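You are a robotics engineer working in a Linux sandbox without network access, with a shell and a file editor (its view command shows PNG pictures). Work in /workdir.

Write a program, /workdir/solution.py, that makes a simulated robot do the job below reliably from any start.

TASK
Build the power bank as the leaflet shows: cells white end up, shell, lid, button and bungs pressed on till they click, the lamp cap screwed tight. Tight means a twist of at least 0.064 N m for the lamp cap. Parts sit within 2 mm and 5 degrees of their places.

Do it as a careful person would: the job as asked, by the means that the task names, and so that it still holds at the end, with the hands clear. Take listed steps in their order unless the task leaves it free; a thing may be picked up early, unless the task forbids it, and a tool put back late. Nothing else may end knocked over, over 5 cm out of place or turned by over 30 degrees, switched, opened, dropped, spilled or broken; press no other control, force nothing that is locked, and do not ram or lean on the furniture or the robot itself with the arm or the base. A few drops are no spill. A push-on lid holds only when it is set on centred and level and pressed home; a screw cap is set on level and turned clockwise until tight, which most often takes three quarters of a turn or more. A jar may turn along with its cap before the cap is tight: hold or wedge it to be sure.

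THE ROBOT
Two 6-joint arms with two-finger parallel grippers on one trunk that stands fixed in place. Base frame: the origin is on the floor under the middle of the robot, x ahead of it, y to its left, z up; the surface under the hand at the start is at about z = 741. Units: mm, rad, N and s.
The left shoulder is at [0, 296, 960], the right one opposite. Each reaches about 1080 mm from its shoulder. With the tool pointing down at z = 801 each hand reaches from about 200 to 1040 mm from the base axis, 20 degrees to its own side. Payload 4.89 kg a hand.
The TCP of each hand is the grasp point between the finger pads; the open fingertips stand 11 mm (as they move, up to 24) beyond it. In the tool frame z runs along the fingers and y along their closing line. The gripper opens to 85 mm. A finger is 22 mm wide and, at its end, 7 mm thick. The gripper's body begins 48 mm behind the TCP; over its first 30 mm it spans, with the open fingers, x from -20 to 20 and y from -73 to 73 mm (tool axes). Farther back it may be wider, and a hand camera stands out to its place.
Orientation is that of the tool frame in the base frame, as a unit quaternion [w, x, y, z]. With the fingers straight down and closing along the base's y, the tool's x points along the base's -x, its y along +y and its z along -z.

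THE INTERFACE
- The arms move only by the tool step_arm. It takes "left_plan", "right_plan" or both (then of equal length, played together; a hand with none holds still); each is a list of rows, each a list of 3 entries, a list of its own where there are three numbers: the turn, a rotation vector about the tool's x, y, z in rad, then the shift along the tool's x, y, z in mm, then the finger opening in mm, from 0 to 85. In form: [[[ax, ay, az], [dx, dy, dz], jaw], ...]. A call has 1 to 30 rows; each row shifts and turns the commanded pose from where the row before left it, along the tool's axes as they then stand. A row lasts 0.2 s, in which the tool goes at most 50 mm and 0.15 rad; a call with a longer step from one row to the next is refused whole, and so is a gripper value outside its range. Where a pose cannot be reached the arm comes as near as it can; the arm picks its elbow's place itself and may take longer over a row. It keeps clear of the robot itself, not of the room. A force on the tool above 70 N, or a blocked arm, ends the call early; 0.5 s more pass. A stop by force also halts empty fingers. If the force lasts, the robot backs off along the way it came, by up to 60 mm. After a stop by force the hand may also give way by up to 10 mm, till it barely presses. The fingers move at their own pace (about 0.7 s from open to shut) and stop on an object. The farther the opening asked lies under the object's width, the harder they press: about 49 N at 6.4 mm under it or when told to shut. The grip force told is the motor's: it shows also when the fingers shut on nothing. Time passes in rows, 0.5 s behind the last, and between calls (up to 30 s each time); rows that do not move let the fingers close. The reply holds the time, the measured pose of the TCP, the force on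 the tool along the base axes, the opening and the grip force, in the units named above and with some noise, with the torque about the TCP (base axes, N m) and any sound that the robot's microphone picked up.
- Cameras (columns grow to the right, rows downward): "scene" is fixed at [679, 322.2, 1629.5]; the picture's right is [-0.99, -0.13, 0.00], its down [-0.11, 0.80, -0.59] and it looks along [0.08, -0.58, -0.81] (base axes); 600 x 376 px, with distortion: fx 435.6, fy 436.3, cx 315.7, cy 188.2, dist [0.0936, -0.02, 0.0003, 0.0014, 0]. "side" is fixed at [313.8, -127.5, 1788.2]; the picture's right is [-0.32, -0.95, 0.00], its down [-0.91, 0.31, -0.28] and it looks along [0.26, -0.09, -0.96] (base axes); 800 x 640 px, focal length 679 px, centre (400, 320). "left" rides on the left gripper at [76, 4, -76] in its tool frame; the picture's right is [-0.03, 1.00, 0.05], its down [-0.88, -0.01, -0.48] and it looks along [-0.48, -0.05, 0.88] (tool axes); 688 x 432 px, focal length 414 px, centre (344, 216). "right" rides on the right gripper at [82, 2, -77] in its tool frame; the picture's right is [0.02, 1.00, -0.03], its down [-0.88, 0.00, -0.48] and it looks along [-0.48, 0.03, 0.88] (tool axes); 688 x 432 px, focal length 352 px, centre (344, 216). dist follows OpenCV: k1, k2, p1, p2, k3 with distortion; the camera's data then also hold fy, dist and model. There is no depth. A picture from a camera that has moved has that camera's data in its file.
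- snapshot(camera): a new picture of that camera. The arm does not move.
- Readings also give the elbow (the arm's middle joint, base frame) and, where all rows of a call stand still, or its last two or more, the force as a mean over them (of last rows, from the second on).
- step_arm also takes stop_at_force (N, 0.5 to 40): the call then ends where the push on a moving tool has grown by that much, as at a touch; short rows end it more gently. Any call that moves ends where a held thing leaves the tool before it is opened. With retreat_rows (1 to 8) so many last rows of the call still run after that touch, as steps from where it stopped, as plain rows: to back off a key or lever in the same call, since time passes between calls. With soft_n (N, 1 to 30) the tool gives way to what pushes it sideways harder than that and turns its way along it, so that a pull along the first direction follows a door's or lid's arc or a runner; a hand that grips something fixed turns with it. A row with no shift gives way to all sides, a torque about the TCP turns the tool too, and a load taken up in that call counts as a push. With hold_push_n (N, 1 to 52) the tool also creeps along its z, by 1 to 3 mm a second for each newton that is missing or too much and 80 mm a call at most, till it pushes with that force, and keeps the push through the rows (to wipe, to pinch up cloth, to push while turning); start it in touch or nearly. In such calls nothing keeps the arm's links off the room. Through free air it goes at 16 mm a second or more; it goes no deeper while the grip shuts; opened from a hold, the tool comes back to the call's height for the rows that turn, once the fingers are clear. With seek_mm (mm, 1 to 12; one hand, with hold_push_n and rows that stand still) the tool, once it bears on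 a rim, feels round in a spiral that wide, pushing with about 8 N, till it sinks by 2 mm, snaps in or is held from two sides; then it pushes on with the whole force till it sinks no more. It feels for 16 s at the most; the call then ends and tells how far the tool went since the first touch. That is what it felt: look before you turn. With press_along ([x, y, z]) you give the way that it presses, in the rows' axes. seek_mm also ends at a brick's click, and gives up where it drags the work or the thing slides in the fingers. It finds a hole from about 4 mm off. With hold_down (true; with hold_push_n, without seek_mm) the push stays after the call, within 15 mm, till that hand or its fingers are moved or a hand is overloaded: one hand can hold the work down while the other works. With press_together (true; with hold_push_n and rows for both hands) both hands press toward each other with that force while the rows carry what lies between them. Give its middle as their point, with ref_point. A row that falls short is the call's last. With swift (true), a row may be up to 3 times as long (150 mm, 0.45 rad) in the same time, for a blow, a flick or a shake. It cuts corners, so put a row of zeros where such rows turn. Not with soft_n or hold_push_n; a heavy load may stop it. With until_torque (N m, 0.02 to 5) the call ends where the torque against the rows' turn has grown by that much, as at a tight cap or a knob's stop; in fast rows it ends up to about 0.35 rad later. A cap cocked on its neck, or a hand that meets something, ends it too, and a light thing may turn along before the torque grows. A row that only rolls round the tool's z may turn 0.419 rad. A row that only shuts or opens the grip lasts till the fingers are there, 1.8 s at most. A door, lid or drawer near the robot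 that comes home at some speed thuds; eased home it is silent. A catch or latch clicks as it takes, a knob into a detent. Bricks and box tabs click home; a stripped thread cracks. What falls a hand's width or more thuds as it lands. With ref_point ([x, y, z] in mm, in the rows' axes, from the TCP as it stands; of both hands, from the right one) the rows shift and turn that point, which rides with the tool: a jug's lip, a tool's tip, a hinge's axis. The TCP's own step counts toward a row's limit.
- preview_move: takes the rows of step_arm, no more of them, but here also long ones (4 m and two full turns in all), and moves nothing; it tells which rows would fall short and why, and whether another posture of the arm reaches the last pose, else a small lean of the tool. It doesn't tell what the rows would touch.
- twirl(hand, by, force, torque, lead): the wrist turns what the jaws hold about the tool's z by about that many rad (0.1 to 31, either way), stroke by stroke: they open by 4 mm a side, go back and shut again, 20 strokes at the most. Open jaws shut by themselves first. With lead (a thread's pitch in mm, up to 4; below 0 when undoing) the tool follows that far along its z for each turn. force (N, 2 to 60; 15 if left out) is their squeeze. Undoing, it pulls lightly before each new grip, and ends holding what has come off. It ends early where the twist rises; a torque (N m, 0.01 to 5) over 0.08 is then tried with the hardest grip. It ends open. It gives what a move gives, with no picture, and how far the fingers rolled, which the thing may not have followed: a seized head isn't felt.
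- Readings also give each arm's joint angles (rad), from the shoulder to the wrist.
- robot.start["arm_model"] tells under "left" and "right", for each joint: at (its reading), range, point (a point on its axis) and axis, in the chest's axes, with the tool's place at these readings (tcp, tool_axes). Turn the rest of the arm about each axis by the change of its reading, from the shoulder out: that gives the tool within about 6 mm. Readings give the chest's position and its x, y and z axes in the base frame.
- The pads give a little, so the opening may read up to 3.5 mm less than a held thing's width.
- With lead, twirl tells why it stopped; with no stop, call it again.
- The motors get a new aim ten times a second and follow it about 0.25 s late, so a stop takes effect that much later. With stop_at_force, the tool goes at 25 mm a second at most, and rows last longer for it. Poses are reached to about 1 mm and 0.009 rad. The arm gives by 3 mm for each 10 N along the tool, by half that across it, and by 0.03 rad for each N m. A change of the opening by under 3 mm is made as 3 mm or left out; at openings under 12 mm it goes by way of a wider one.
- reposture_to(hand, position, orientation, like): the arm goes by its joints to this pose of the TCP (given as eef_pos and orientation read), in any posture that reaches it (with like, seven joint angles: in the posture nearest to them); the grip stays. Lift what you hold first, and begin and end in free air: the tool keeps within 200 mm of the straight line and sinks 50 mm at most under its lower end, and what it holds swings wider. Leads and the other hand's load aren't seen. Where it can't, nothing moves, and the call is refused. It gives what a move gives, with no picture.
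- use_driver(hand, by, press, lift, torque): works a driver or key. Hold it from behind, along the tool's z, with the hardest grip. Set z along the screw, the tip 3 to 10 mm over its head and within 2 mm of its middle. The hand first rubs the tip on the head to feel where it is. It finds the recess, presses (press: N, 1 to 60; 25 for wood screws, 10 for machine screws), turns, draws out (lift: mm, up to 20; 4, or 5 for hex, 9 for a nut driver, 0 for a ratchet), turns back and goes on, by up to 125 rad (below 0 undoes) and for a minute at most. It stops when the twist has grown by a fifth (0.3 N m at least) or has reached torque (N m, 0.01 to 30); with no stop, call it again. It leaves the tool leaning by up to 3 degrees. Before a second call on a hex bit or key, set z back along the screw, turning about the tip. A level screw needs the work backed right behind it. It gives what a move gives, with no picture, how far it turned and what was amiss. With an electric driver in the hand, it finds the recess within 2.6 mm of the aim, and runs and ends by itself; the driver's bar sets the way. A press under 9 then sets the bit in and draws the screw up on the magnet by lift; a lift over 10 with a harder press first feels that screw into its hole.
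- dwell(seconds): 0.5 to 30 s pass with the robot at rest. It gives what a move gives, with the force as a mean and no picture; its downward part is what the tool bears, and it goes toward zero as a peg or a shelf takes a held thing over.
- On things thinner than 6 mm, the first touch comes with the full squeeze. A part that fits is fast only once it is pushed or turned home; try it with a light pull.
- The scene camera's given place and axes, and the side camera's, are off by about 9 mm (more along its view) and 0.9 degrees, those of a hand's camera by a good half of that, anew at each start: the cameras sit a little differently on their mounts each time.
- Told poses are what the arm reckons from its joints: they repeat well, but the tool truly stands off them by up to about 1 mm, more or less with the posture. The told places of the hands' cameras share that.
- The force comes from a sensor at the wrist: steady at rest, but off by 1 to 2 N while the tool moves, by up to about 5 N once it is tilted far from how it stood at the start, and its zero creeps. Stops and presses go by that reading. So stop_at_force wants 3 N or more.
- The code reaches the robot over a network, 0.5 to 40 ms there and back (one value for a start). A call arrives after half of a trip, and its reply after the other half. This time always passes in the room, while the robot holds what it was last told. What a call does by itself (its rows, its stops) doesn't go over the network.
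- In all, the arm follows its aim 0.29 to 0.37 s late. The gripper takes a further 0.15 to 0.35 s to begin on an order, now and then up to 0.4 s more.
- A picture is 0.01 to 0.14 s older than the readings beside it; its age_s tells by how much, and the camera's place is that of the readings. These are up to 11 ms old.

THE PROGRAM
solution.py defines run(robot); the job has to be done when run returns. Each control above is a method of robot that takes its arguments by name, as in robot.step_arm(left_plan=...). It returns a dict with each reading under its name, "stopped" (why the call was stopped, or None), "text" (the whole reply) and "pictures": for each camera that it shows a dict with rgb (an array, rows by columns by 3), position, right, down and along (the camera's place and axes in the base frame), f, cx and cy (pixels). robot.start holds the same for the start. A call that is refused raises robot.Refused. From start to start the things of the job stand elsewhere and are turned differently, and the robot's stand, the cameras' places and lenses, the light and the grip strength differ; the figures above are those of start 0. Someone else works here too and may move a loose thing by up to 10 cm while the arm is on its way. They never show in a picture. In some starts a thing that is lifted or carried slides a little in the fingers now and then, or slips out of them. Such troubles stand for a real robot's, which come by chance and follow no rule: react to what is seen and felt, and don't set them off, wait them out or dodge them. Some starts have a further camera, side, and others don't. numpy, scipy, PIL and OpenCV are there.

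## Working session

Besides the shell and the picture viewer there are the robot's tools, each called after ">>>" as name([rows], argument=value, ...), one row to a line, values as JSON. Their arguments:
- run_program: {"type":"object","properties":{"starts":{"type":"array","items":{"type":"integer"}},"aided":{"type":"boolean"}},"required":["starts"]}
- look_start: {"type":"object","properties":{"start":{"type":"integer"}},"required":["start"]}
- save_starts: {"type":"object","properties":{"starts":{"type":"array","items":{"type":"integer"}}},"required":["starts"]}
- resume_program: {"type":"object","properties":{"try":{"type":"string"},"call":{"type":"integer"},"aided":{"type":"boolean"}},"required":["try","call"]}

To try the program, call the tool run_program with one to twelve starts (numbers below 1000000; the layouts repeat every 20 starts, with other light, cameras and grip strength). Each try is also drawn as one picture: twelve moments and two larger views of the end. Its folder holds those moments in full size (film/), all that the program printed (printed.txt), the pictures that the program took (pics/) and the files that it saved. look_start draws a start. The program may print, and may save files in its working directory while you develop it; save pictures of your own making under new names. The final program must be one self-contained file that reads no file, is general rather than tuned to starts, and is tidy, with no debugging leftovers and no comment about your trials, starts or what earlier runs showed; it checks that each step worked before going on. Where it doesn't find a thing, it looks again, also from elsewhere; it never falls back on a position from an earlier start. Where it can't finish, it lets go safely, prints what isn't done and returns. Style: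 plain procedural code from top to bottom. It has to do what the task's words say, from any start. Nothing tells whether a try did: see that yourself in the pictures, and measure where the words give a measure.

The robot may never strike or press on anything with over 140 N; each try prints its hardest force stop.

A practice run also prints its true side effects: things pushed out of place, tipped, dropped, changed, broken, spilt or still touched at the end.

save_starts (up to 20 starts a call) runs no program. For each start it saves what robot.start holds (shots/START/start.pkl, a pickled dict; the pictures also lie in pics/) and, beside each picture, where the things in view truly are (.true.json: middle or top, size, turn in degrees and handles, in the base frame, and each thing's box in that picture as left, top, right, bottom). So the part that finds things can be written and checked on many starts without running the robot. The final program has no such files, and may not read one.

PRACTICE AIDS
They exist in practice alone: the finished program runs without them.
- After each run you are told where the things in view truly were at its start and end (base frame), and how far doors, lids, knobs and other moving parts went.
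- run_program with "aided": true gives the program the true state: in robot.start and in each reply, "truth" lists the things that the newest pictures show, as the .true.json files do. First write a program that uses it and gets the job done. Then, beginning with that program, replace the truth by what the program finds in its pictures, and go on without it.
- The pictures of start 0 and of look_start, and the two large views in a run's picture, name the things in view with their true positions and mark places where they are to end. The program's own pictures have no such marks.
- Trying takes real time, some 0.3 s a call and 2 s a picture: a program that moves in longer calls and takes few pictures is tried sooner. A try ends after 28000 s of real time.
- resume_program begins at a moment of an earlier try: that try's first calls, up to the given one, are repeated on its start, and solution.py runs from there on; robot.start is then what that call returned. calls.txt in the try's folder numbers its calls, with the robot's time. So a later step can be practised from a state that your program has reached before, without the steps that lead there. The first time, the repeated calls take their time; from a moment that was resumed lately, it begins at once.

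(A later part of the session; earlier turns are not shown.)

```bash
cd /workdir/dev; ls; wc -l src/*; cat build.sh hook.py off.py
```

```text
build.sh
c1.py
c2.py
c3.py
c4.py
c5.py
c6.py
cal1.pkl
cv.py
d1.py
d2.py
d3.py
d4.py
hook.py
k1.py
k2.py
k3.py
lib0.py
m1.py
m2.py
m3.py
mats.pkl
off.py
scene_0.png
scene_12.png
scene_18.png
scene_6.png
sheet.py
side_0.png
side_12.png
side_16.png
side_4.png
side_8.png
src
t_gather.py
t_survey.py
tile.py
truth.pkl
truth.py
v.png
v2.png
   89 src/a_base.py
   91 src/b_parts.py
  122 src/c_arm.py
  106 src/d_move.py
  222 src/e_see.py
  109 src/f_setup.py
  167 src/g_find.py
  906 total
#!/bin/bash
# build.sh [extra files...] : solution.py = src/*.py + extras
cd /workdir/dev; cat src/*.py "$@" > ../solution.py; python3 -m py_compile ../solution.py && rm -rf ../__pycache__


import pickle as _pickle
_snap = snap
_N = [0]
_TRUTH = {}
class _Spy:
    def __init__(self, robot): self.robot = robot
    def snapshot(self, **k):
        r = self.robot.snapshot(**k)
        _N[1:] = [r.get("truth")]
        for t in r.get("truth") or []:
            _TRUTH[(t["name"], tuple(t["centre"]))] = t
        return r
def snap(hand):
    robot = STATE["robot"]
    STATE["robot"] = _Spy(robot)
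    view = _snap(hand)
    STATE["robot"] = robot
    _N[0] += 1
    state = {k: v for k, v in STATE.items() if k not in ("robot", "reply")}
    state["reply"] = {k: v for k, v in STATE["reply"].items() if k not in ("pictures", "arm_model")}
    _pickle.dump({"view": view, "state": state, "truth": _N[1]}, open("v%03d.pkl" % _N[0], "wb"))
    return view
import glob, pickle, sys, os, time
exec(''.join(open(f).read() for f in sorted(glob.glob('/workdir/dev/src/*.py'))))
np.set_printoptions(precision=2, suppress=True, linewidth=160)
def load(path):
    d = pickle.load(open(path, 'rb'))
    STATE.clear(); STATE.update(d['state'])
    return d['view']
def bgr(view): return np.ascontiguousarray(view['rgb'][..., ::-1])
def sheet(ims, cols, out='/workdir/dev/v.png', sc=1):
    ims = [cv2.resize(i, None, fx=sc, fy=sc, interpolation=cv2.INTER_CUBIC if sc > 1 else cv2.INTER_AREA) for i in ims]
    H = max(i.shape[0] for i in ims); W = max(i.shape[1] for i in ims)
    ims = [cv2.copyMakeBorder(i, 0, H - i.shape[0], 0, W - i.shape[1], 0) for i in ims]
    while len(ims) % cols: ims.append(ims[0] * 0)
    cv2.imwrite(out, np.vstack([np.hstack(ims[j:j + cols]) for j in range(0, len(ims), cols)]))
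TRUTH = pickle.load(open('/workdir/dev/truth.pkl', 'rb'))
def folder(s): return glob.glob(f'/workdir/runs/0[01][901]_start{s}')[-1]
def views(s, tag=None):
    out = []
    for f in sorted(glob.glob(folder(s) + '/v*.pkl')):
        d = pickle.load(open(f, 'rb'))
        t = d['state'].get('tag') or 'calib'
        if tag is None or t == tag:
            out.append((t, d['view'], d['state']))
    return out
def use(state): STATE.clear(); STATE.update(state)
def views(s, tag=None):
    out = []; white = {}
    for f in sorted(glob.glob(folder(s) + '/v*.pkl')):
        d = pickle.load(open(f, 'rb'))
        t = d['state'].get('tag') or 'calib'
        h = d['view']['hand']
        if h not in white or tag is None or t == tag or (not isinstance(tag, str) and t in tag):
            use(d['state'])
            if h in white: STATE[h]['white'] = white[h]
            v = prepared(d['view']); white[h] = STATE[h]['white']
            if tag is None or t == tag or (not isinstance(tag, str) and t in tag):
                out.append((t, v, d['state']))
    return out
def bgr(view): return np.ascontiguousarray(np.clip(view['rgb'][..., ::-1], 0, 255).astype(np.uint8))
NAMES = {'purple cell': 'cell', 'fibre divider': 'divider', 'charging board': 'board', 'cell spacer': 'spacer', 'contact plate': 'plate', 'case shell': 'shell', 'case lid': 'lid', 'lamp cap': 'cap', 'button cap': 'button'}
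def tpose(t):
    c = t['centre']; return upright([c[0], c[1], t['foot_top_z'][0]], np.radians(t['yaw']))
def draw(im, view, loops, pose, col=(0, 0, 255), k=1, o=(0, 0)):
    for pts, n, l in outline_samples(view, eye(view), pose, STATE['scale'], loops):
        for p in (project(view, apply(pose, pts * STATE['scale'])) - o + .5) * k - .5:
            cv2.circle(im, (int(p[0] * 8), int(p[1] * 8)), 8, col, -1, cv2.LINE_AA, 3)
def crop(view, loops, pose, r, n=340):
    c = apply(pose, np.vstack([l['points'] for l in loops]).mean(0) * STATE['scale']); x, y = project(view, c); k = n / 2 / r
    M = np.array([[k, 0, -(x - r - .5) * k - .5], [0, k, -(y - r - .5) * k - .5]])
    im = cv2.warpAffine(bgr(view), M, (n, n), flags=cv2.INTER_CUBIC); draw(im, view, loops, pose, k=k, o=(x - r, y - r)); return im
```

```bash
cd /workdir/dev; cat src/a_base.py src/b_parts.py src/c_arm.py
```

```text
"""Builds the power bank on the cell holder that sits in the jig.

Poses are 4 x 4 matrices in mm. The sizes of parts are nominal and grow with the
kit's scale, which is measured on the holder. A part's origin is the middle of
its foot. The bench frame lies on the table under the holder, x to the right and
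y away from the robot.
"""
import cv2
import numpy as np
from scipy.optimize import least_squares, minimize
from scipy.spatial.transform import Rotation

STATE = {}


class Trouble(Exception):
    """A step did not go as it should."""


# ---------------------------------------------------------------- geometry

def shift(x, y, z):
    pose = np.eye(4)
    pose[:3, 3] = x, y, z
    return pose


def spin(x, y, z):
    pose = np.eye(4)
    pose[:3, :3] = cv2.Rodrigues(np.array([x, y, z], float))[0]
    return pose


def invert(pose):
    back = np.eye(4)
    back[:3, :3] = pose[:3, :3].T
    back[:3, 3] = -pose[:3, 3] @ pose[:3, :3]
    return back


def apply(pose, points):
    return np.asarray(points, float) @ pose[:3, :3].T + pose[:3, 3]


def rotation_vector(pose):
    return Rotation.from_matrix(pose[:3, :3]).as_rotvec()


def yaw_of(pose):
    return np.arctan2(pose[1, 0], pose[0, 0])


def tilt_of(pose):
    return np.arccos(np.clip(pose[2, 2], -1, 1))


def upright(point, yaw):
    return shift(*point) @ spin(0, 0, yaw)


def length(vector):
    return np.linalg.norm(vector, axis=-1)


def unit(vector):
    return vector / np.maximum(length(vector), 1e-9)[..., None]


def box(size_x, size_y, low, high, x=0.0, y=0.0):
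    return np.array([[x + i * size_x, y + j * size_y, z]
                     for z in (low, high) for i, j in ((-.5, -.5), (.5, -.5), (.5, .5), (-.5, .5))])


def rectangle(size_x, size_y, z, x=0.0, y=0.0):
    return box(size_x, size_y, z, z, x, y)[:4]


def circle(radius, z, x=0.0, y=0.0):
    angles = np.arange(24) * np.pi / 12
    return np.stack([x + radius * np.cos(angles), y + radius * np.sin(angles), np.full(24, float(z))], 1)


def drum(radius, low, high, x=0.0, y=0.0):
    return np.vstack([circle(radius, low, x, y), circle(radius, high, x, y)])


DOWN = spin(0, np.pi, 0)


# ---------------------------------------------------------------- the parts

def loop(points, colour, sign=1, **more):
    """A convex outline; sign tells whether its inside is higher (1) or lower (-1) in that channel."""
    return {"points": points, "channel": colour, "sign": sign, **more}


def solid(size_x, size_y, low, high, x=0.0, y=0.0, radius=0.0):
    """An upright block with rounded corners."""
    return x, y, (low + high) / 2, size_x / 2, size_y / 2, (high - low) / 2, radius


def post(radius, low, high, x=0.0, y=0.0):
    return solid(2 * radius, 2 * radius, low, high, x, y, radius)


def hold(width, low, high, x=0.0, y=0.0, yaws=(0.0,), tilts=(0, -.2, .25, .5, .75), asides=(0.0,), spare=12.0, cost=0.0):
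    """A place for the pads, which reach down to low on faces that end at high."""
    return [{"width": width, "low": low, "high": high, "point": (x, y), "yaw": yaw, "tilt": tilt, "aside": aside,
             "spare": spare, "cost": cost + 8 * abs(tilt) + 0.1 * abs(aside)}
            for yaw in yaws for tilt in tilts for aside in asides]


CELL_GRID = [(x, y) for x in (-37.5, -12.5, 12.5, 37.5) for y in (-13, 13)]
CELLS_X = -17.25        # the middle of the cells on the holder, whose origin is level with its sockets' floors
HOLDER_TOP = 12.1
STANDING = np.eye(4)
ON_END, ON_SIDE = spin(0, np.pi / 2, 0), spin(-np.pi / 2, 0, 0)
BOTH_WAYS, ALL_ROUND = (0, np.pi), np.arange(24) * np.pi / 12

# count: how many the power bank takes; hull: the body as it shows; solids: the room it takes up;
# colour: its paint; rests: the ways of lying in which that finds it; turns: the turns that leave
# it the same; loops: the outlines that show on it; holds: where to take it as it stands or lies.
PARTS = {
    "holder": {
        "count": 1, "hull": box(135.6, 50, 0, HOLDER_TOP), "turns": (0,),
        "solids": [solid(135.6, 50, 0, HOLDER_TOP), solid(156, 74, -12, 4), solid(200, 22, -12, -2)],
        "loops": [loop(circle(6.05, 0, x + CELLS_X, y), "grey", well=(HOLDER_TOP, 8.6)) for x, y in CELL_GRID]},
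    "shell": {
        "count": 1, "hull": box(141, 55, 0, 80), "colour": "teal", "rests": [STANDING, ON_SIDE], "turns": (0,),
        "solids": [solid(141, 2, 0, 80, 0, y) for y in (-26.5, 26.5)] + [solid(2, 55, 0, 80, x) for x in (-69.5, 69.5)],
        "loops": [loop(box(141, 55, 0, 80), "teal")],
        "holds": hold(55, 60, 80, yaws=BOTH_WAYS)},
    "lid": {
        "count": 1, "hull": box(141, 55.5, 6, 11.5), "colour": "black", "rests": [STANDING], "turns": (0,),
        "solids": [solid(141, 55.5, 0, 11.5), post(8.5, 11, 17, -42.2), post(2.5, 11, 17, 5)],
        "loops": [loop(box(141, 55.5, 6, 11.5), "grey", -1, round=4), loop(circle(8.45, 17, -42.2), "grey")],
        "holds": hold(55.5, 6, 11.5, -2, yaws=BOTH_WAYS)},
    "spacer": {
        "count": 1, "hull": box(99.2, 49.3, 0, 10), "turns": BOTH_WAYS,
        "solids": [solid(99.2, 49.3, 0, 10), post(2, 10, 16, -25), post(2, 10, 16, 25)],
        "loops": [loop(circle(5.45, 10, x, y), "grey", -1) for x, y in CELL_GRID],
        "holds": hold(49.3, 2.5, 10)},
    "plate": {
        "count": 1, "hull": box(91.3, 39.7, 0, 1.7), "colour": "orange", "rests": [STANDING], "turns": BOTH_WAYS,
        "solids": [solid(91.3, 39.7, 0, 1.7), solid(21.6, 13.7, 0, 10)],
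        "loops": [loop(box(91.3, 39.7, 0, 1.7), "warm", round=4), loop(box(21.6, 13.7, 2, 9.9), "lemon", round=2)],
        "holds": hold(13.7, 3.8, 10)},
    "cell": {
        "count": 8, "hull": drum(9, 0, 65), "colour": "purple", "rests": [ON_END], "turns": ALL_ROUND,
        "solids": [post(9, 0, 65)],
        "loops": [loop(drum(9, 0.5, 64), "purple"), loop(circle(7.15, 64), "grey")],
        "holds": hold(18, 46, 64, asides=(0, -5.5, 5.5), spare=9)},
    "divider": {
        "count": 1, "hull": box(1.8, 42, 0, 62), "colour": "red", "rests": [STANDING, ON_END], "turns": BOTH_WAYS,
        "solids": [solid(1.8, 42, 0, 62)],
        "loops": [loop(box(1.8, 42, 0, 62), "red")],
        "holds": hold(42, 42, 62, asides=(0, -4, 4))},
    "board": {
        "count": 1, "hull": box(7, 42, 0, 73), "colour": "green", "rests": [ON_END], "turns": (0,),
        "solids": [solid(7, 42, 0, 73)],
        "loops": [loop(rectangle(5, 12, 73, 0, y), "grey", -1, round=1) for y in (-12, 12)],
        "holds": hold(42, 44, 64, yaws=BOTH_WAYS)},
    "cap": {
        "count": 1, "hull": drum(14, 0, 11), "turns": ALL_ROUND,
        "solids": [post(14, 0, 15)],
        "loops": [loop(circle(13.9, 11), "grey")],
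        "holds": hold(27.5, 2.5, 11)},
    "button": {
        "count": 1, "hull": drum(7.15, 0, 9.6), "colour": "orange", "rests": [STANDING], "turns": ALL_ROUND,
        "solids": [post(7.15, 0, 9.6)],
        "loops": [loop(drum(7.15, 0, 9.6), "warm")],
        "holds": hold(14.3, 2.5, 9.6)},
    "bung": {
        "count": 2, "hull": box(12, 18, 4, 12), "colour": "yellow", "rests": [STANDING], "turns": BOTH_WAYS,
        "solids": [solid(12, 18, 0, 12)],
        "loops": [loop(box(12, 18, 4, 12), "warm", round=2)],
        "holds": hold(12, 5.5, 12, yaws=(np.pi / 2,))},
}


# ---------------------------------------------------------------- the arms and the room

WALL_X = 440            # the side wall in the bench frame
WALL_Y = 400            # the back wall
FRONT_Y = -380          # the table's front edge
ROLL_LIMIT = 2.97
TRANSIT = 135           # height over the table at which the hand and its load travel


def read_arm(start, hand):
    """The arm's link lengths and its camera's mount, from the robot's own data."""
    model = start["arm_model"][hand]
    chest = told_pose(start, hand)[:3, 3] - model["tcp"]
    points = np.array(model["point"]) + chest
    across, link = np.array(model["axis"][1]), np.array(model["axis"][5])
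    tool = shift(*(np.array(model["tcp"]) + chest))
    tool[:3, :3] = np.array(model["tool_axes"]).T

    def span(i, j):
        return length(np.cross(points[j] - points[i], across))

    return {"base": points[0], "upper": span(1, 3), "fore": span(3, 4),
            "offset": (points[5] - points[0]) @ across, "link": abs((points[6] - points[5]) @ link),
            "hand": (tool[:3, 3] - points[5]) @ tool[:3, 2], "aim": tool, "jaw": 85.0,
            "mount": invert(tool) @ camera_pose(start["pictures"][hand]), "error": np.eye(4), "load": None,
            "calibrated": False}


def told_pose(reply, hand):
    w, x, y, z = reply[hand + "_orientation"]
    pose = shift(*reply[hand + "_eef_pos"])
    pose[:3, :3] = Rotation.from_quat([x, y, z, w]).as_matrix()
    return pose


def wrist_axes(hand, point, along):
    """The wrist's centre, the arm plane's two level axes and the direction of the wrist link."""
    arm = STATE[hand]
    wrist = point - arm["hand"] * along
    out = wrist - arm["base"]
    heading = np.arctan2(out[1], out[0]) - np.arcsin(np.clip(arm["offset"] / length(out[:2]), -1, 1))
    ahead = np.array([np.cos(heading), np.sin(heading), 0])
    across = np.array([-ahead[1], ahead[0], 0])
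    return wrist, ahead, across, unit(np.cross(along, across))


def roll_of(hand, pose):
    link = wrist_axes(hand, pose[:3, 3], pose[:3, 2])[3]
    return np.arctan2(link @ pose[:3, 1], -link @ pose[:3, 0])


def rolled_pose(hand, point, along, roll):
    link = wrist_axes(hand, point, along)[3]
    x = -np.cos(roll) * link - np.sin(roll) * np.cross(along, link)
    pose = shift(*point)
    pose[:3, :3] = np.stack([x, np.cross(along, x), along], 1)
    return pose


def arm_balls(hand, pose):
    """Balls (x, y, z, radius) that wrap the arm, and the reach in mm that it has to spare."""
    arm = STATE[hand]
    wrist, ahead, across, link = wrist_axes(hand, pose[:3, 3], pose[:3, 2])
    inward = across * np.sign(arm["offset"])
    end = wrist - arm["link"] * link - arm["offset"] * across
    reach = length(end - arm["base"])
    way = (end - arm["base"]) / reach
    part = min((reach ** 2 + arm["upper"] ** 2 - arm["fore"] ** 2) / (2 * reach), arm["upper"])
    elbow = arm["base"] + part * way + np.sqrt(max(arm["upper"] ** 2 - part ** 2, 0)) * np.cross(way, across)
    balls = [[*(elbow + t * (end - elbow)), 48] for t in (.2, .4, .6, .8)]
    balls += [[*(elbow + t * inward), 62] for t in (7, 140)]
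    balls += [[*(end + t * inward), 48] for t in (-8, 65, 134)]
    balls += [[*(wrist + t * pose[:3, 2]), 48] for t in (-15, 45, 100)]
    return np.array(balls), min(arm["upper"] + arm["fore"] - reach, reach - 200)


def tip_depth(jaw):
    """How far the fingertips stand beyond the TCP at this opening."""
    return np.sqrt(57.15 ** 2 - (jaw / 2 - 5.4) ** 2) - 32.5


def hand_balls(jaw):
    """Balls in the tool frame that wrap the fingers, the gripper's body and the camera."""
    tip, half = tip_depth(jaw), jaw / 2
    balls = [[0, 0, -88, 40], [0, 0, -120, 42], [92, 0, -95, 34], [55, 0, -110, 16]]
    for side in (-1, 1):
        balls += [[x, side * (half + 3.5), tip - z, 3.5] for x in (-7.5, 0, 7.5) for z in (3.5, 14, 25)]
        balls += [[0, side * (half + 7), tip - 22, 8], [0, side * (half + 12), tip - 42, 13],
                  [0, side * (half / 2 + 31), -62, 21], [0, side * (half / 2 + 4), tip - 58, 19]]
    return np.array(balls, float)


def moved_balls(pose, balls):
    return np.column_stack([apply(pose, balls[:, :3]), balls[:, 3]])


def box_gap(balls, pose, low, high):
    """The least distance from the balls to a box given by its corners in its own frame."""
    local = apply(invert(pose), balls[:, :3])
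    outside = np.maximum(np.array(low) - local, local - np.array(high))
    return (length(np.maximum(outside, 0)) + np.minimum(outside.max(1), 0) - balls[:, 3]).min()


def room_gap(hand, pose, jaw, load=None):
    """The clearance in mm of arm, hand and load from the room and the robot; below 0 if out of reach."""
    links, spare = arm_balls(hand, pose)
    if spare < 6 or abs(roll_of(hand, pose)) > ROLL_LIMIT:
        return -100.0
    gripper = moved_balls(pose, hand_balls(jaw))
    other = "left" if hand == "right" else "right"
    parked = np.vstack([arm_balls(other, STATE[other]["aim"])[0],
                        moved_balls(STATE[other]["aim"], hand_balls(85.0))])
    balls = np.vstack([links, gripper] + ([] if load is None else [moved_balls(pose, load)]))
    gaps = [(length(a[:, None, :3] - b[:, :3]) - a[:, 3:] - b[:, 3]).min() - margin
            for a, b, margin in ((balls, parked, 25), (gripper, links[:9], 10))]
    if "bench" in STATE:
        local = moved_balls(invert(STATE["bench"]), balls)
        gaps += [(WALL_X - local[:, 0] - local[:, 3]).min(), (WALL_Y - local[:, 1] - local[:, 3]).min(),
                 box_gap(balls, *STATE["leaflet"])]
    return min(gaps)
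```

```bash
cd /workdir/dev; cat src/d_move.py src/e_see.py
```

```text
# ---------------------------------------------------------------- moving

def told(hand):
    return told_pose(STATE["reply"], hand)


def opening(hand):
    return STATE["reply"][hand + "_opening"]


def follow(hand, poses, jaw=None, **options):
    """Plays the poses as rows. Tells whether a stop ended them."""
    arm = STATE[hand]
    if jaw is not None:
        arm["jaw"] = float(np.clip(jaw, 0, 85))
    for first in range(0, len(poses), 30):
        rows = []
        for pose in poses[first:first + 30]:
            step = invert(arm["aim"]) @ pose
            rows.append([rotation_vector(step).tolist(), step[:3, 3].tolist(), arm["jaw"]])
            arm["aim"] = pose
        STATE["reply"] = STATE["robot"].step_arm(**{hand + "_plan": rows}, **options)
        if STATE["reply"]["stopped"]:
            arm["aim"] = told(hand)
            return True
    return False


def line(hand, start, end, stride=45.0):
    """Poses on the straight way between two, turning so that the wrist stays within its range."""
    rolls = roll_of(hand, start), roll_of(hand, end)
    count = max(1, int(np.ceil(length(end[:3, 3] - start[:3, 3]) / stride)))
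    while True:
        poses = []
        for t in np.arange(1, count) / count:
            between = (1 - t) * start + t * end
            poses.append(rolled_pose(hand, between[:3, 3], unit(between[:3, 2]), (1 - t) * rolls[0] + t * rolls[1]))
        poses.append(end)
        steepest = max(length(rotation_vector(invert(a) @ b)) for a, b in zip([start] + poses, poses))
        if steepest < 0.14:
            return poses
        count = int(count * steepest / 0.135) + 1


def glide(hand, goal, stride=45.0, jaw=None, **options):
    return follow(hand, line(hand, STATE[hand]["aim"], goal, stride), jaw, **options)


def set_jaw(hand, jaw):
    follow(hand, [STATE[hand]["aim"]], jaw)


def load_balls(hand):
    load = STATE[hand]["load"]
    return None if load is None else moved_balls(load["grip"], load["balls"])


def raised(pose, jaw, load=None):
    """The pose lifted till hand and load pass over everything on the table."""
    balls = moved_balls(pose, hand_balls(jaw) if load is None else np.vstack([hand_balls(jaw), load]))
    return shift(0, 0, max(0, STATE["table"] + TRANSIT - (balls[:, 2] - balls[:, 3]).min())) @ pose


def route(hand, goal, jaw):
    """A way up, across and down that keeps clear of the room."""
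    start, load = STATE[hand]["aim"], load_balls(hand)
    first, last = raised(start, jaw, load), raised(goal, jaw, load)
    roll = (roll_of(hand, first) + roll_of(hand, last)) / 2
    hubs = [[]]
    if "bench" in STATE:
        for x, y, z in ((0, -150, 260), (100, -50, 280), (-150, -150, 260), (-300, -150, 300)):
            hubs.append([rolled_pose(hand, apply(STATE["bench"], [x, y, z]), np.array([0, 0, -1.0]), roll)])
    least = min(2.0, room_gap(hand, first, jaw, load), room_gap(hand, last, jaw, load)) - 2
    for hub in hubs:
        stops = [first] + hub + [last]
        across = [pose for a, b in zip(stops, stops[1:]) for pose in line(hand, a, b)]
        across = [raised(pose, jaw, load) for pose in across]
        if all(room_gap(hand, pose, jaw, load) >= least for pose in across):
            stops = [start, first, first] + across + [last, goal, goal]
            return [pose for a, b in zip(stops, stops[1:]) for pose in line(hand, a, b, 48)]
    raise Trouble(f"no free way for the {hand} hand")


def travel(hand, goal, jaw=None):
    """Takes the hand over the things to a pose in free air."""
    for _ in range(3):
        stopped = follow(hand, route(hand, goal, STATE[hand]["jaw"] if jaw is None else jaw), jaw)
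        miss = invert(goal) @ told(hand)
        if not stopped and length(miss[:3, 3]) < 3 and length(rotation_vector(miss)) < 0.025:
            return
        STATE[hand]["aim"] = told(hand)
    raise Trouble(f"the {hand} hand did not get to its place")


def park(hand):
    side = 1 if hand == "left" else -1
    point = np.array([370, 450 if hand == "left" else -170, 1230.0])
    if length(STATE[hand]["aim"][:3, 3] - point) > 20:
        travel(hand, rolled_pose(hand, point, np.array([0, 0, -1.0]), side * -0.2))


def take_turn(hand):
    """Gets the other arm out of this one's way."""
    park("left" if hand == "right" else "right")


# ---------------------------------------------------------------- pictures

CHANNELS = {"grey": (.33, .34, .33), "purple": (.5, -1, .5), "warm": (.7, .3, -1), "lemon": (-.6, 1.3, -.7),
            "red": (1, -.7, -.3), "teal": (-1.1, .8, .3)}
PAINTS = {"purple": (245, 295, .3), "red": (-25, 24, .4), "orange": (0, 40, .4), "yellow": (39, 66, .5),
          "green": (85, 170, .17), "teal": (150, 204, .38)}       # least and greatest hue, least saturation


def camera_pose(picture):
    pose = shift(*picture["position"])
    pose[:3, :3] = Rotation.from_matrix(np.array([picture["right"], picture["down"], picture["along"]]).T).as_matrix()
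    return pose


def snap(hand):
    picture = STATE["robot"].snapshot(camera=hand)["pictures"][hand]
    return prepared({"hand": hand, "rgb": picture["rgb"], "told": camera_pose(picture), "f": picture["f"],
                     "centre": np.array([picture["cx"] - .5, picture["cy"] - .5]), "jaw": opening(hand)})


def prepared(view):
    """Masks the hand's own fingers and takes out the colour cast, which their grey shows."""
    arm, tool = STATE[view["hand"]], tool_at(view)
    tip, half = tip_depth(view["jaw"]), view["jaw"] / 2
    pads, free = None, np.zeros(view["rgb"].shape[:2], np.uint8)
    free[2:-2, 2:-2] = 1
    for side in (-1, 1):
        pads = paint(view, apply(tool, box(16, 3, tip - 34, tip - 12, 0, side * (half + 3.5))), pads)
        pad = box(23.5, 9, tip - 40, tip, 0, side * (half + 3.9))
        link = np.vstack([box(20, 12, tip - 9, tip - 6, 0, side * (half + 8)),
                          box(26, 24, tip - 50, tip - 38, 0, side * (half + 11))])
        knuckle = np.vstack([box(34, 22, tip - 52, tip - 42, 0, side * (half + 11)),
                             box(40, 60, -66, -50, 0, side * 45)])
        for body in (pad, link, knuckle):
            paint(view, apply(tool, body), free, 0)
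    white = arm.setdefault("white", view["rgb"][pads > 0].mean(0))
    return {**view, "rgb": view["rgb"] * np.float32(white.mean() / white), "free": free}


def eye(view):
    return view["told"] @ STATE[view["hand"]]["error"]


def tool_at(view):
    return view["told"] @ invert(STATE[view["hand"]]["mount"])


def project(view, points, camera=None):
    local = apply(invert(eye(view) if camera is None else camera), points)
    return local[..., :2] / np.maximum(local[..., 2:], 1) * view["f"] + view["centre"]


def on_level(view, pixels, z):
    flat = (np.asarray(pixels, float) - view["centre"]) / view["f"]
    camera = eye(view)
    way = np.concatenate([flat, np.ones(flat.shape[:-1] + (1,))], -1) @ camera[:3, :3].T
    return camera[:3, 3] + way * (z - camera[2, 3]) / np.minimum(way[..., 2:], -0.05)


def sample(image, pixels, how=cv2.INTER_LINEAR):
    grid = np.asarray(pixels, np.float32)
    flat = grid.reshape(-1, 1, 2) if grid.ndim < 3 else grid
    return cv2.remap(image, flat, None, how).reshape(grid.shape[:-1] + image.shape[2:])


def shows(view, points):
    """Which of the points lie in the picture and clear of the fingers."""
    return sample(view["free"], project(view, points), cv2.INTER_NEAREST) > 0


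def channel(view, name):
    if name not in view:
        view[name] = cv2.GaussianBlur(view["rgb"] @ np.float32(CHANNELS[name]), (0, 0), 0.7)
    return view[name]


def silhouette(view, points):
    return cv2.convexHull(np.clip(project(view, points), -5000, 5000).astype(np.float32))


def paint(view, points, mask=None, value=1):
    """Fills the outline of a convex body in a mask."""
    mask = np.zeros(view["rgb"].shape[:2], np.uint8) if mask is None else mask
    return cv2.fillConvexPoly(mask, np.round(silhouette(view, points) * 8).astype(np.int32), value, shift=3)


def painted(view, colour):
    """The mask of the pixels that have this colour."""
    if "paints" not in view:
        hue, saturation, value = cv2.split(cv2.cvtColor(cv2.GaussianBlur(view["rgb"], (0, 0), 0.7), cv2.COLOR_RGB2HSV))
        masks = {name: ((hue - low) % 360 < high - low) & (saturation > least) & (saturation * value > 9)
                 for name, (low, high, least) in PAINTS.items()}
        masks["green"] &= value < 0.8 * np.median(value)
        masks["black"] = (value < 0.52 * np.median(value)) & (saturation < 0.35)
        view["paints"] = {name: mask & (view["free"] > 0) for name, mask in masks.items()}
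    return view["paints"][colour]


def spots(view, z, radius, sign):
    """The places on a level where bright (sign 1) or dark (sign -1) round spots show, the clearest first."""
    corner = on_level(view, view["centre"], z) - [450, 450, 0]
    square = rectangle(100, 100, 0, 450, 450)
    warp = cv2.getPerspectiveTransform(np.float32(project(view, corner + square)), np.float32(square[:, :2]))
    image = cv2.warpPerspective(np.log(channel(view, "grey") + 25), warp, (900, 900), borderMode=cv2.BORDER_REPLICATE)
    disc = np.float32(np.clip(radius + 0.5 - np.hypot(*np.mgrid[-24:25, -24:25]), 0, 1))
    kernel = disc - cv2.GaussianBlur(disc, (0, 0), 2.2)
    strength = cv2.filter2D(image, -1, sign * kernel / kernel[kernel > 0].sum())
    strength *= cv2.warpPerspective(view["free"], warp, (900, 900))
    rows, columns = np.nonzero((strength >= cv2.dilate(strength, np.ones((15, 15)))) & (strength > 0.06))
    return corner + np.stack([columns, rows, 0 * rows], 1)[np.argsort(-strength[rows, columns])[:120]]


def grids(points, sizes):
    """The places (pose, scale, count) where points form the two rows of four of the cells, best first."""
    flat = points[:, 0] + 1j * points[:, 1]
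    model = np.array([complex(x, y) for x, y in CELL_GRID])
    apart = np.abs(flat[:, None] - flat)
    found = []
    for i, j in zip(*np.nonzero((apart > 75 * sizes[0]) & (apart < 75 * sizes[1]))):
        miss = np.abs((flat[i] + (model - model[0]) * (flat[j] - flat[i]) / 75)[:, None] - flat)
        hit = miss.min(1) < 3.5
        if hit.sum() >= 6:
            turn, middle = np.polyfit(model[hit], flat[miss.argmin(1)[hit]], 1)
            found.append((upright([middle.real, middle.imag, points[0, 2]], np.angle(turn)), abs(turn),
                          hit.sum() - miss.min(1)[hit].mean() / 4))
    return sorted(found, key=lambda item: -item[2])


def outline_samples(view, camera, pose, size, loops):
    """Points on a part's outlines with their outward directions in the picture, loop by loop."""
    source = apply(invert(pose), camera[:3, 3]) / size
    for loop in loops:
        corners = loop["points"]
        if np.ptp(corners[:, 2]) == 0 and source[2] < corners[0, 2] + 0.15 * length(source):
            continue
        pixels = project(view, apply(pose, corners * size), camera).astype(np.float32)
        order = cv2.convexHull(pixels, returnPoints=False).ravel()
        points, normals = [], []
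        for i, j in zip(order, np.roll(order, -1)):
            span = length(corners[j] - corners[i])
            trim = min(loop.get("round", 0) / span, 0.4)
            count = int(np.clip(span / 2.5, 1, 24))
            t = trim + (1 - 2 * trim) * (np.arange(count)[:, None] + .5) / count
            points += list(corners[i] * (1 - t) + corners[j] * t)
            normals += [unit((pixels[j] - pixels[i])[::-1] * [1, -1])] * count
        points, normals = np.array(points), np.array(normals)
        seen = sample(view["free"], project(view, apply(pose, points * size), camera), cv2.INTER_NEAREST) > 0
        if "well" in loop:
            depth, radius = loop["well"]
            mouth = points + (source - points) * depth / (source[2] - points[:, 2:])
            seen &= length((mouth - corners.mean(0))[:, :2]) < radius
        if seen.any():
            yield points[seen], normals[seen], loop


def edge_points(image, pixels, normals, sign, reach):
    """The steepest fall (sign 1) or rise (sign -1) of the image along each outward normal."""
    steps = np.arange(-reach - 1, reach + 1.01, 0.25)
    profile = sample(image, pixels[:, None] + steps[:, None] * normals[:, None], cv2.INTER_CUBIC)
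    slope = sign * (profile[:, :-4] - profile[:, 4:])
    best = np.clip(slope.argmax(1), 1, slope.shape[1] - 2)
    before, peak, after = (slope[np.arange(len(best)), best + k] for k in (-1, 0, 1))
    offset = steps[best + 2] + 0.125 * np.clip((before - after) / np.minimum(before - 2 * peak + after, -1e-6), -2, 2)
    return pixels + offset[:, None] * normals, (np.abs(offset) < reach) & (peak > 3.5)


def fit(views, loops, pose, axes, spread, reaches=(6, 3, 2)):
    """Moves a part till its outlines lie on the pictures' edges.

    spread gives the uncertainty of the shift and the turn in the frame axes, then,
    if wanted, of the scale and of the camera's shift and turn; 0 holds a value fixed.
    Returns the pose, the share of the outline that was met, the scale and the camera's error.
    """
    spread = np.r_[spread, np.zeros(13 - len(spread))]

    def unpack(free):
        x = np.zeros(13)
        x[spread > 0] = free * spread[spread > 0]
        return (axes @ shift(*x[:3]) @ spin(*x[3:6]) @ invert(axes) @ pose, STATE["scale"] * (1 + x[6]),
                shift(*x[7:10]) @ spin(*x[10:]))

    def misses(free):
        place, size, off = unpack(free)
        return np.concatenate([((project(view, apply(place, points * size), camera @ off) - edges) * normals).sum(1)
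                               for view, camera, points, edges, normals in matches])

    free = np.zeros((spread > 0).sum())
    for reach in reaches:
        place, size, off = unpack(free)
        matches, total = [], 0
        for view in views:
            camera, found = eye(view) @ off, []
            for points, normals, loop in outline_samples(view, camera, place, size, loops):
                pixels = project(view, apply(place, points * size), camera)
                edges, good = edge_points(channel(view, loop["channel"]), pixels, normals, loop["sign"], reach)
                found.append((points[good], edges[good], normals[good]))
                total += len(points)
            if found:
                matches.append((view, eye(view), *map(np.concatenate, zip(*found))))
        if sum(len(match[2]) for match in matches) < max(8, total / 5):
            return pose, 0.0, STATE["scale"], np.eye(4)
        soft = max(0.5, reach / 4)
        free = least_squares(lambda x: np.r_[soft * np.arcsinh(misses(x) / soft), 0.6 * x], free,
                             loss="soft_l1", f_scale=2 * soft, max_nfev=12, xtol=1e-3).x
    place, size, off = unpack(free)
    return place, (np.abs(misses(free)) < 1).sum() / total, size, off


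def ranked(views, loops, poses):
    """Poses that look much alike, sorted by how well their outlines meet the pictures' edges."""
    poses = np.array(poses)
    scores = np.zeros(len(poses))
    for view in views:
        for points, normals, loop in outline_samples(view, eye(view), poses[len(poses) // 2], STATE["scale"], loops):
            pixels = project(view, np.einsum("pij,nj->pni", poses[:, :3, :3], points * STATE["scale"])
                             + poses[:, None, :3, 3])
            image = channel(view, loop["channel"])
            step = loop["sign"] * (sample(image, pixels - 2 * normals) - sample(image, pixels + 2 * normals))
            scores += (np.clip(step, -10, 25) * sample(view["free"], pixels, cv2.INTER_NEAREST)).sum(1)
    return poses[np.argsort(-scores)]
```

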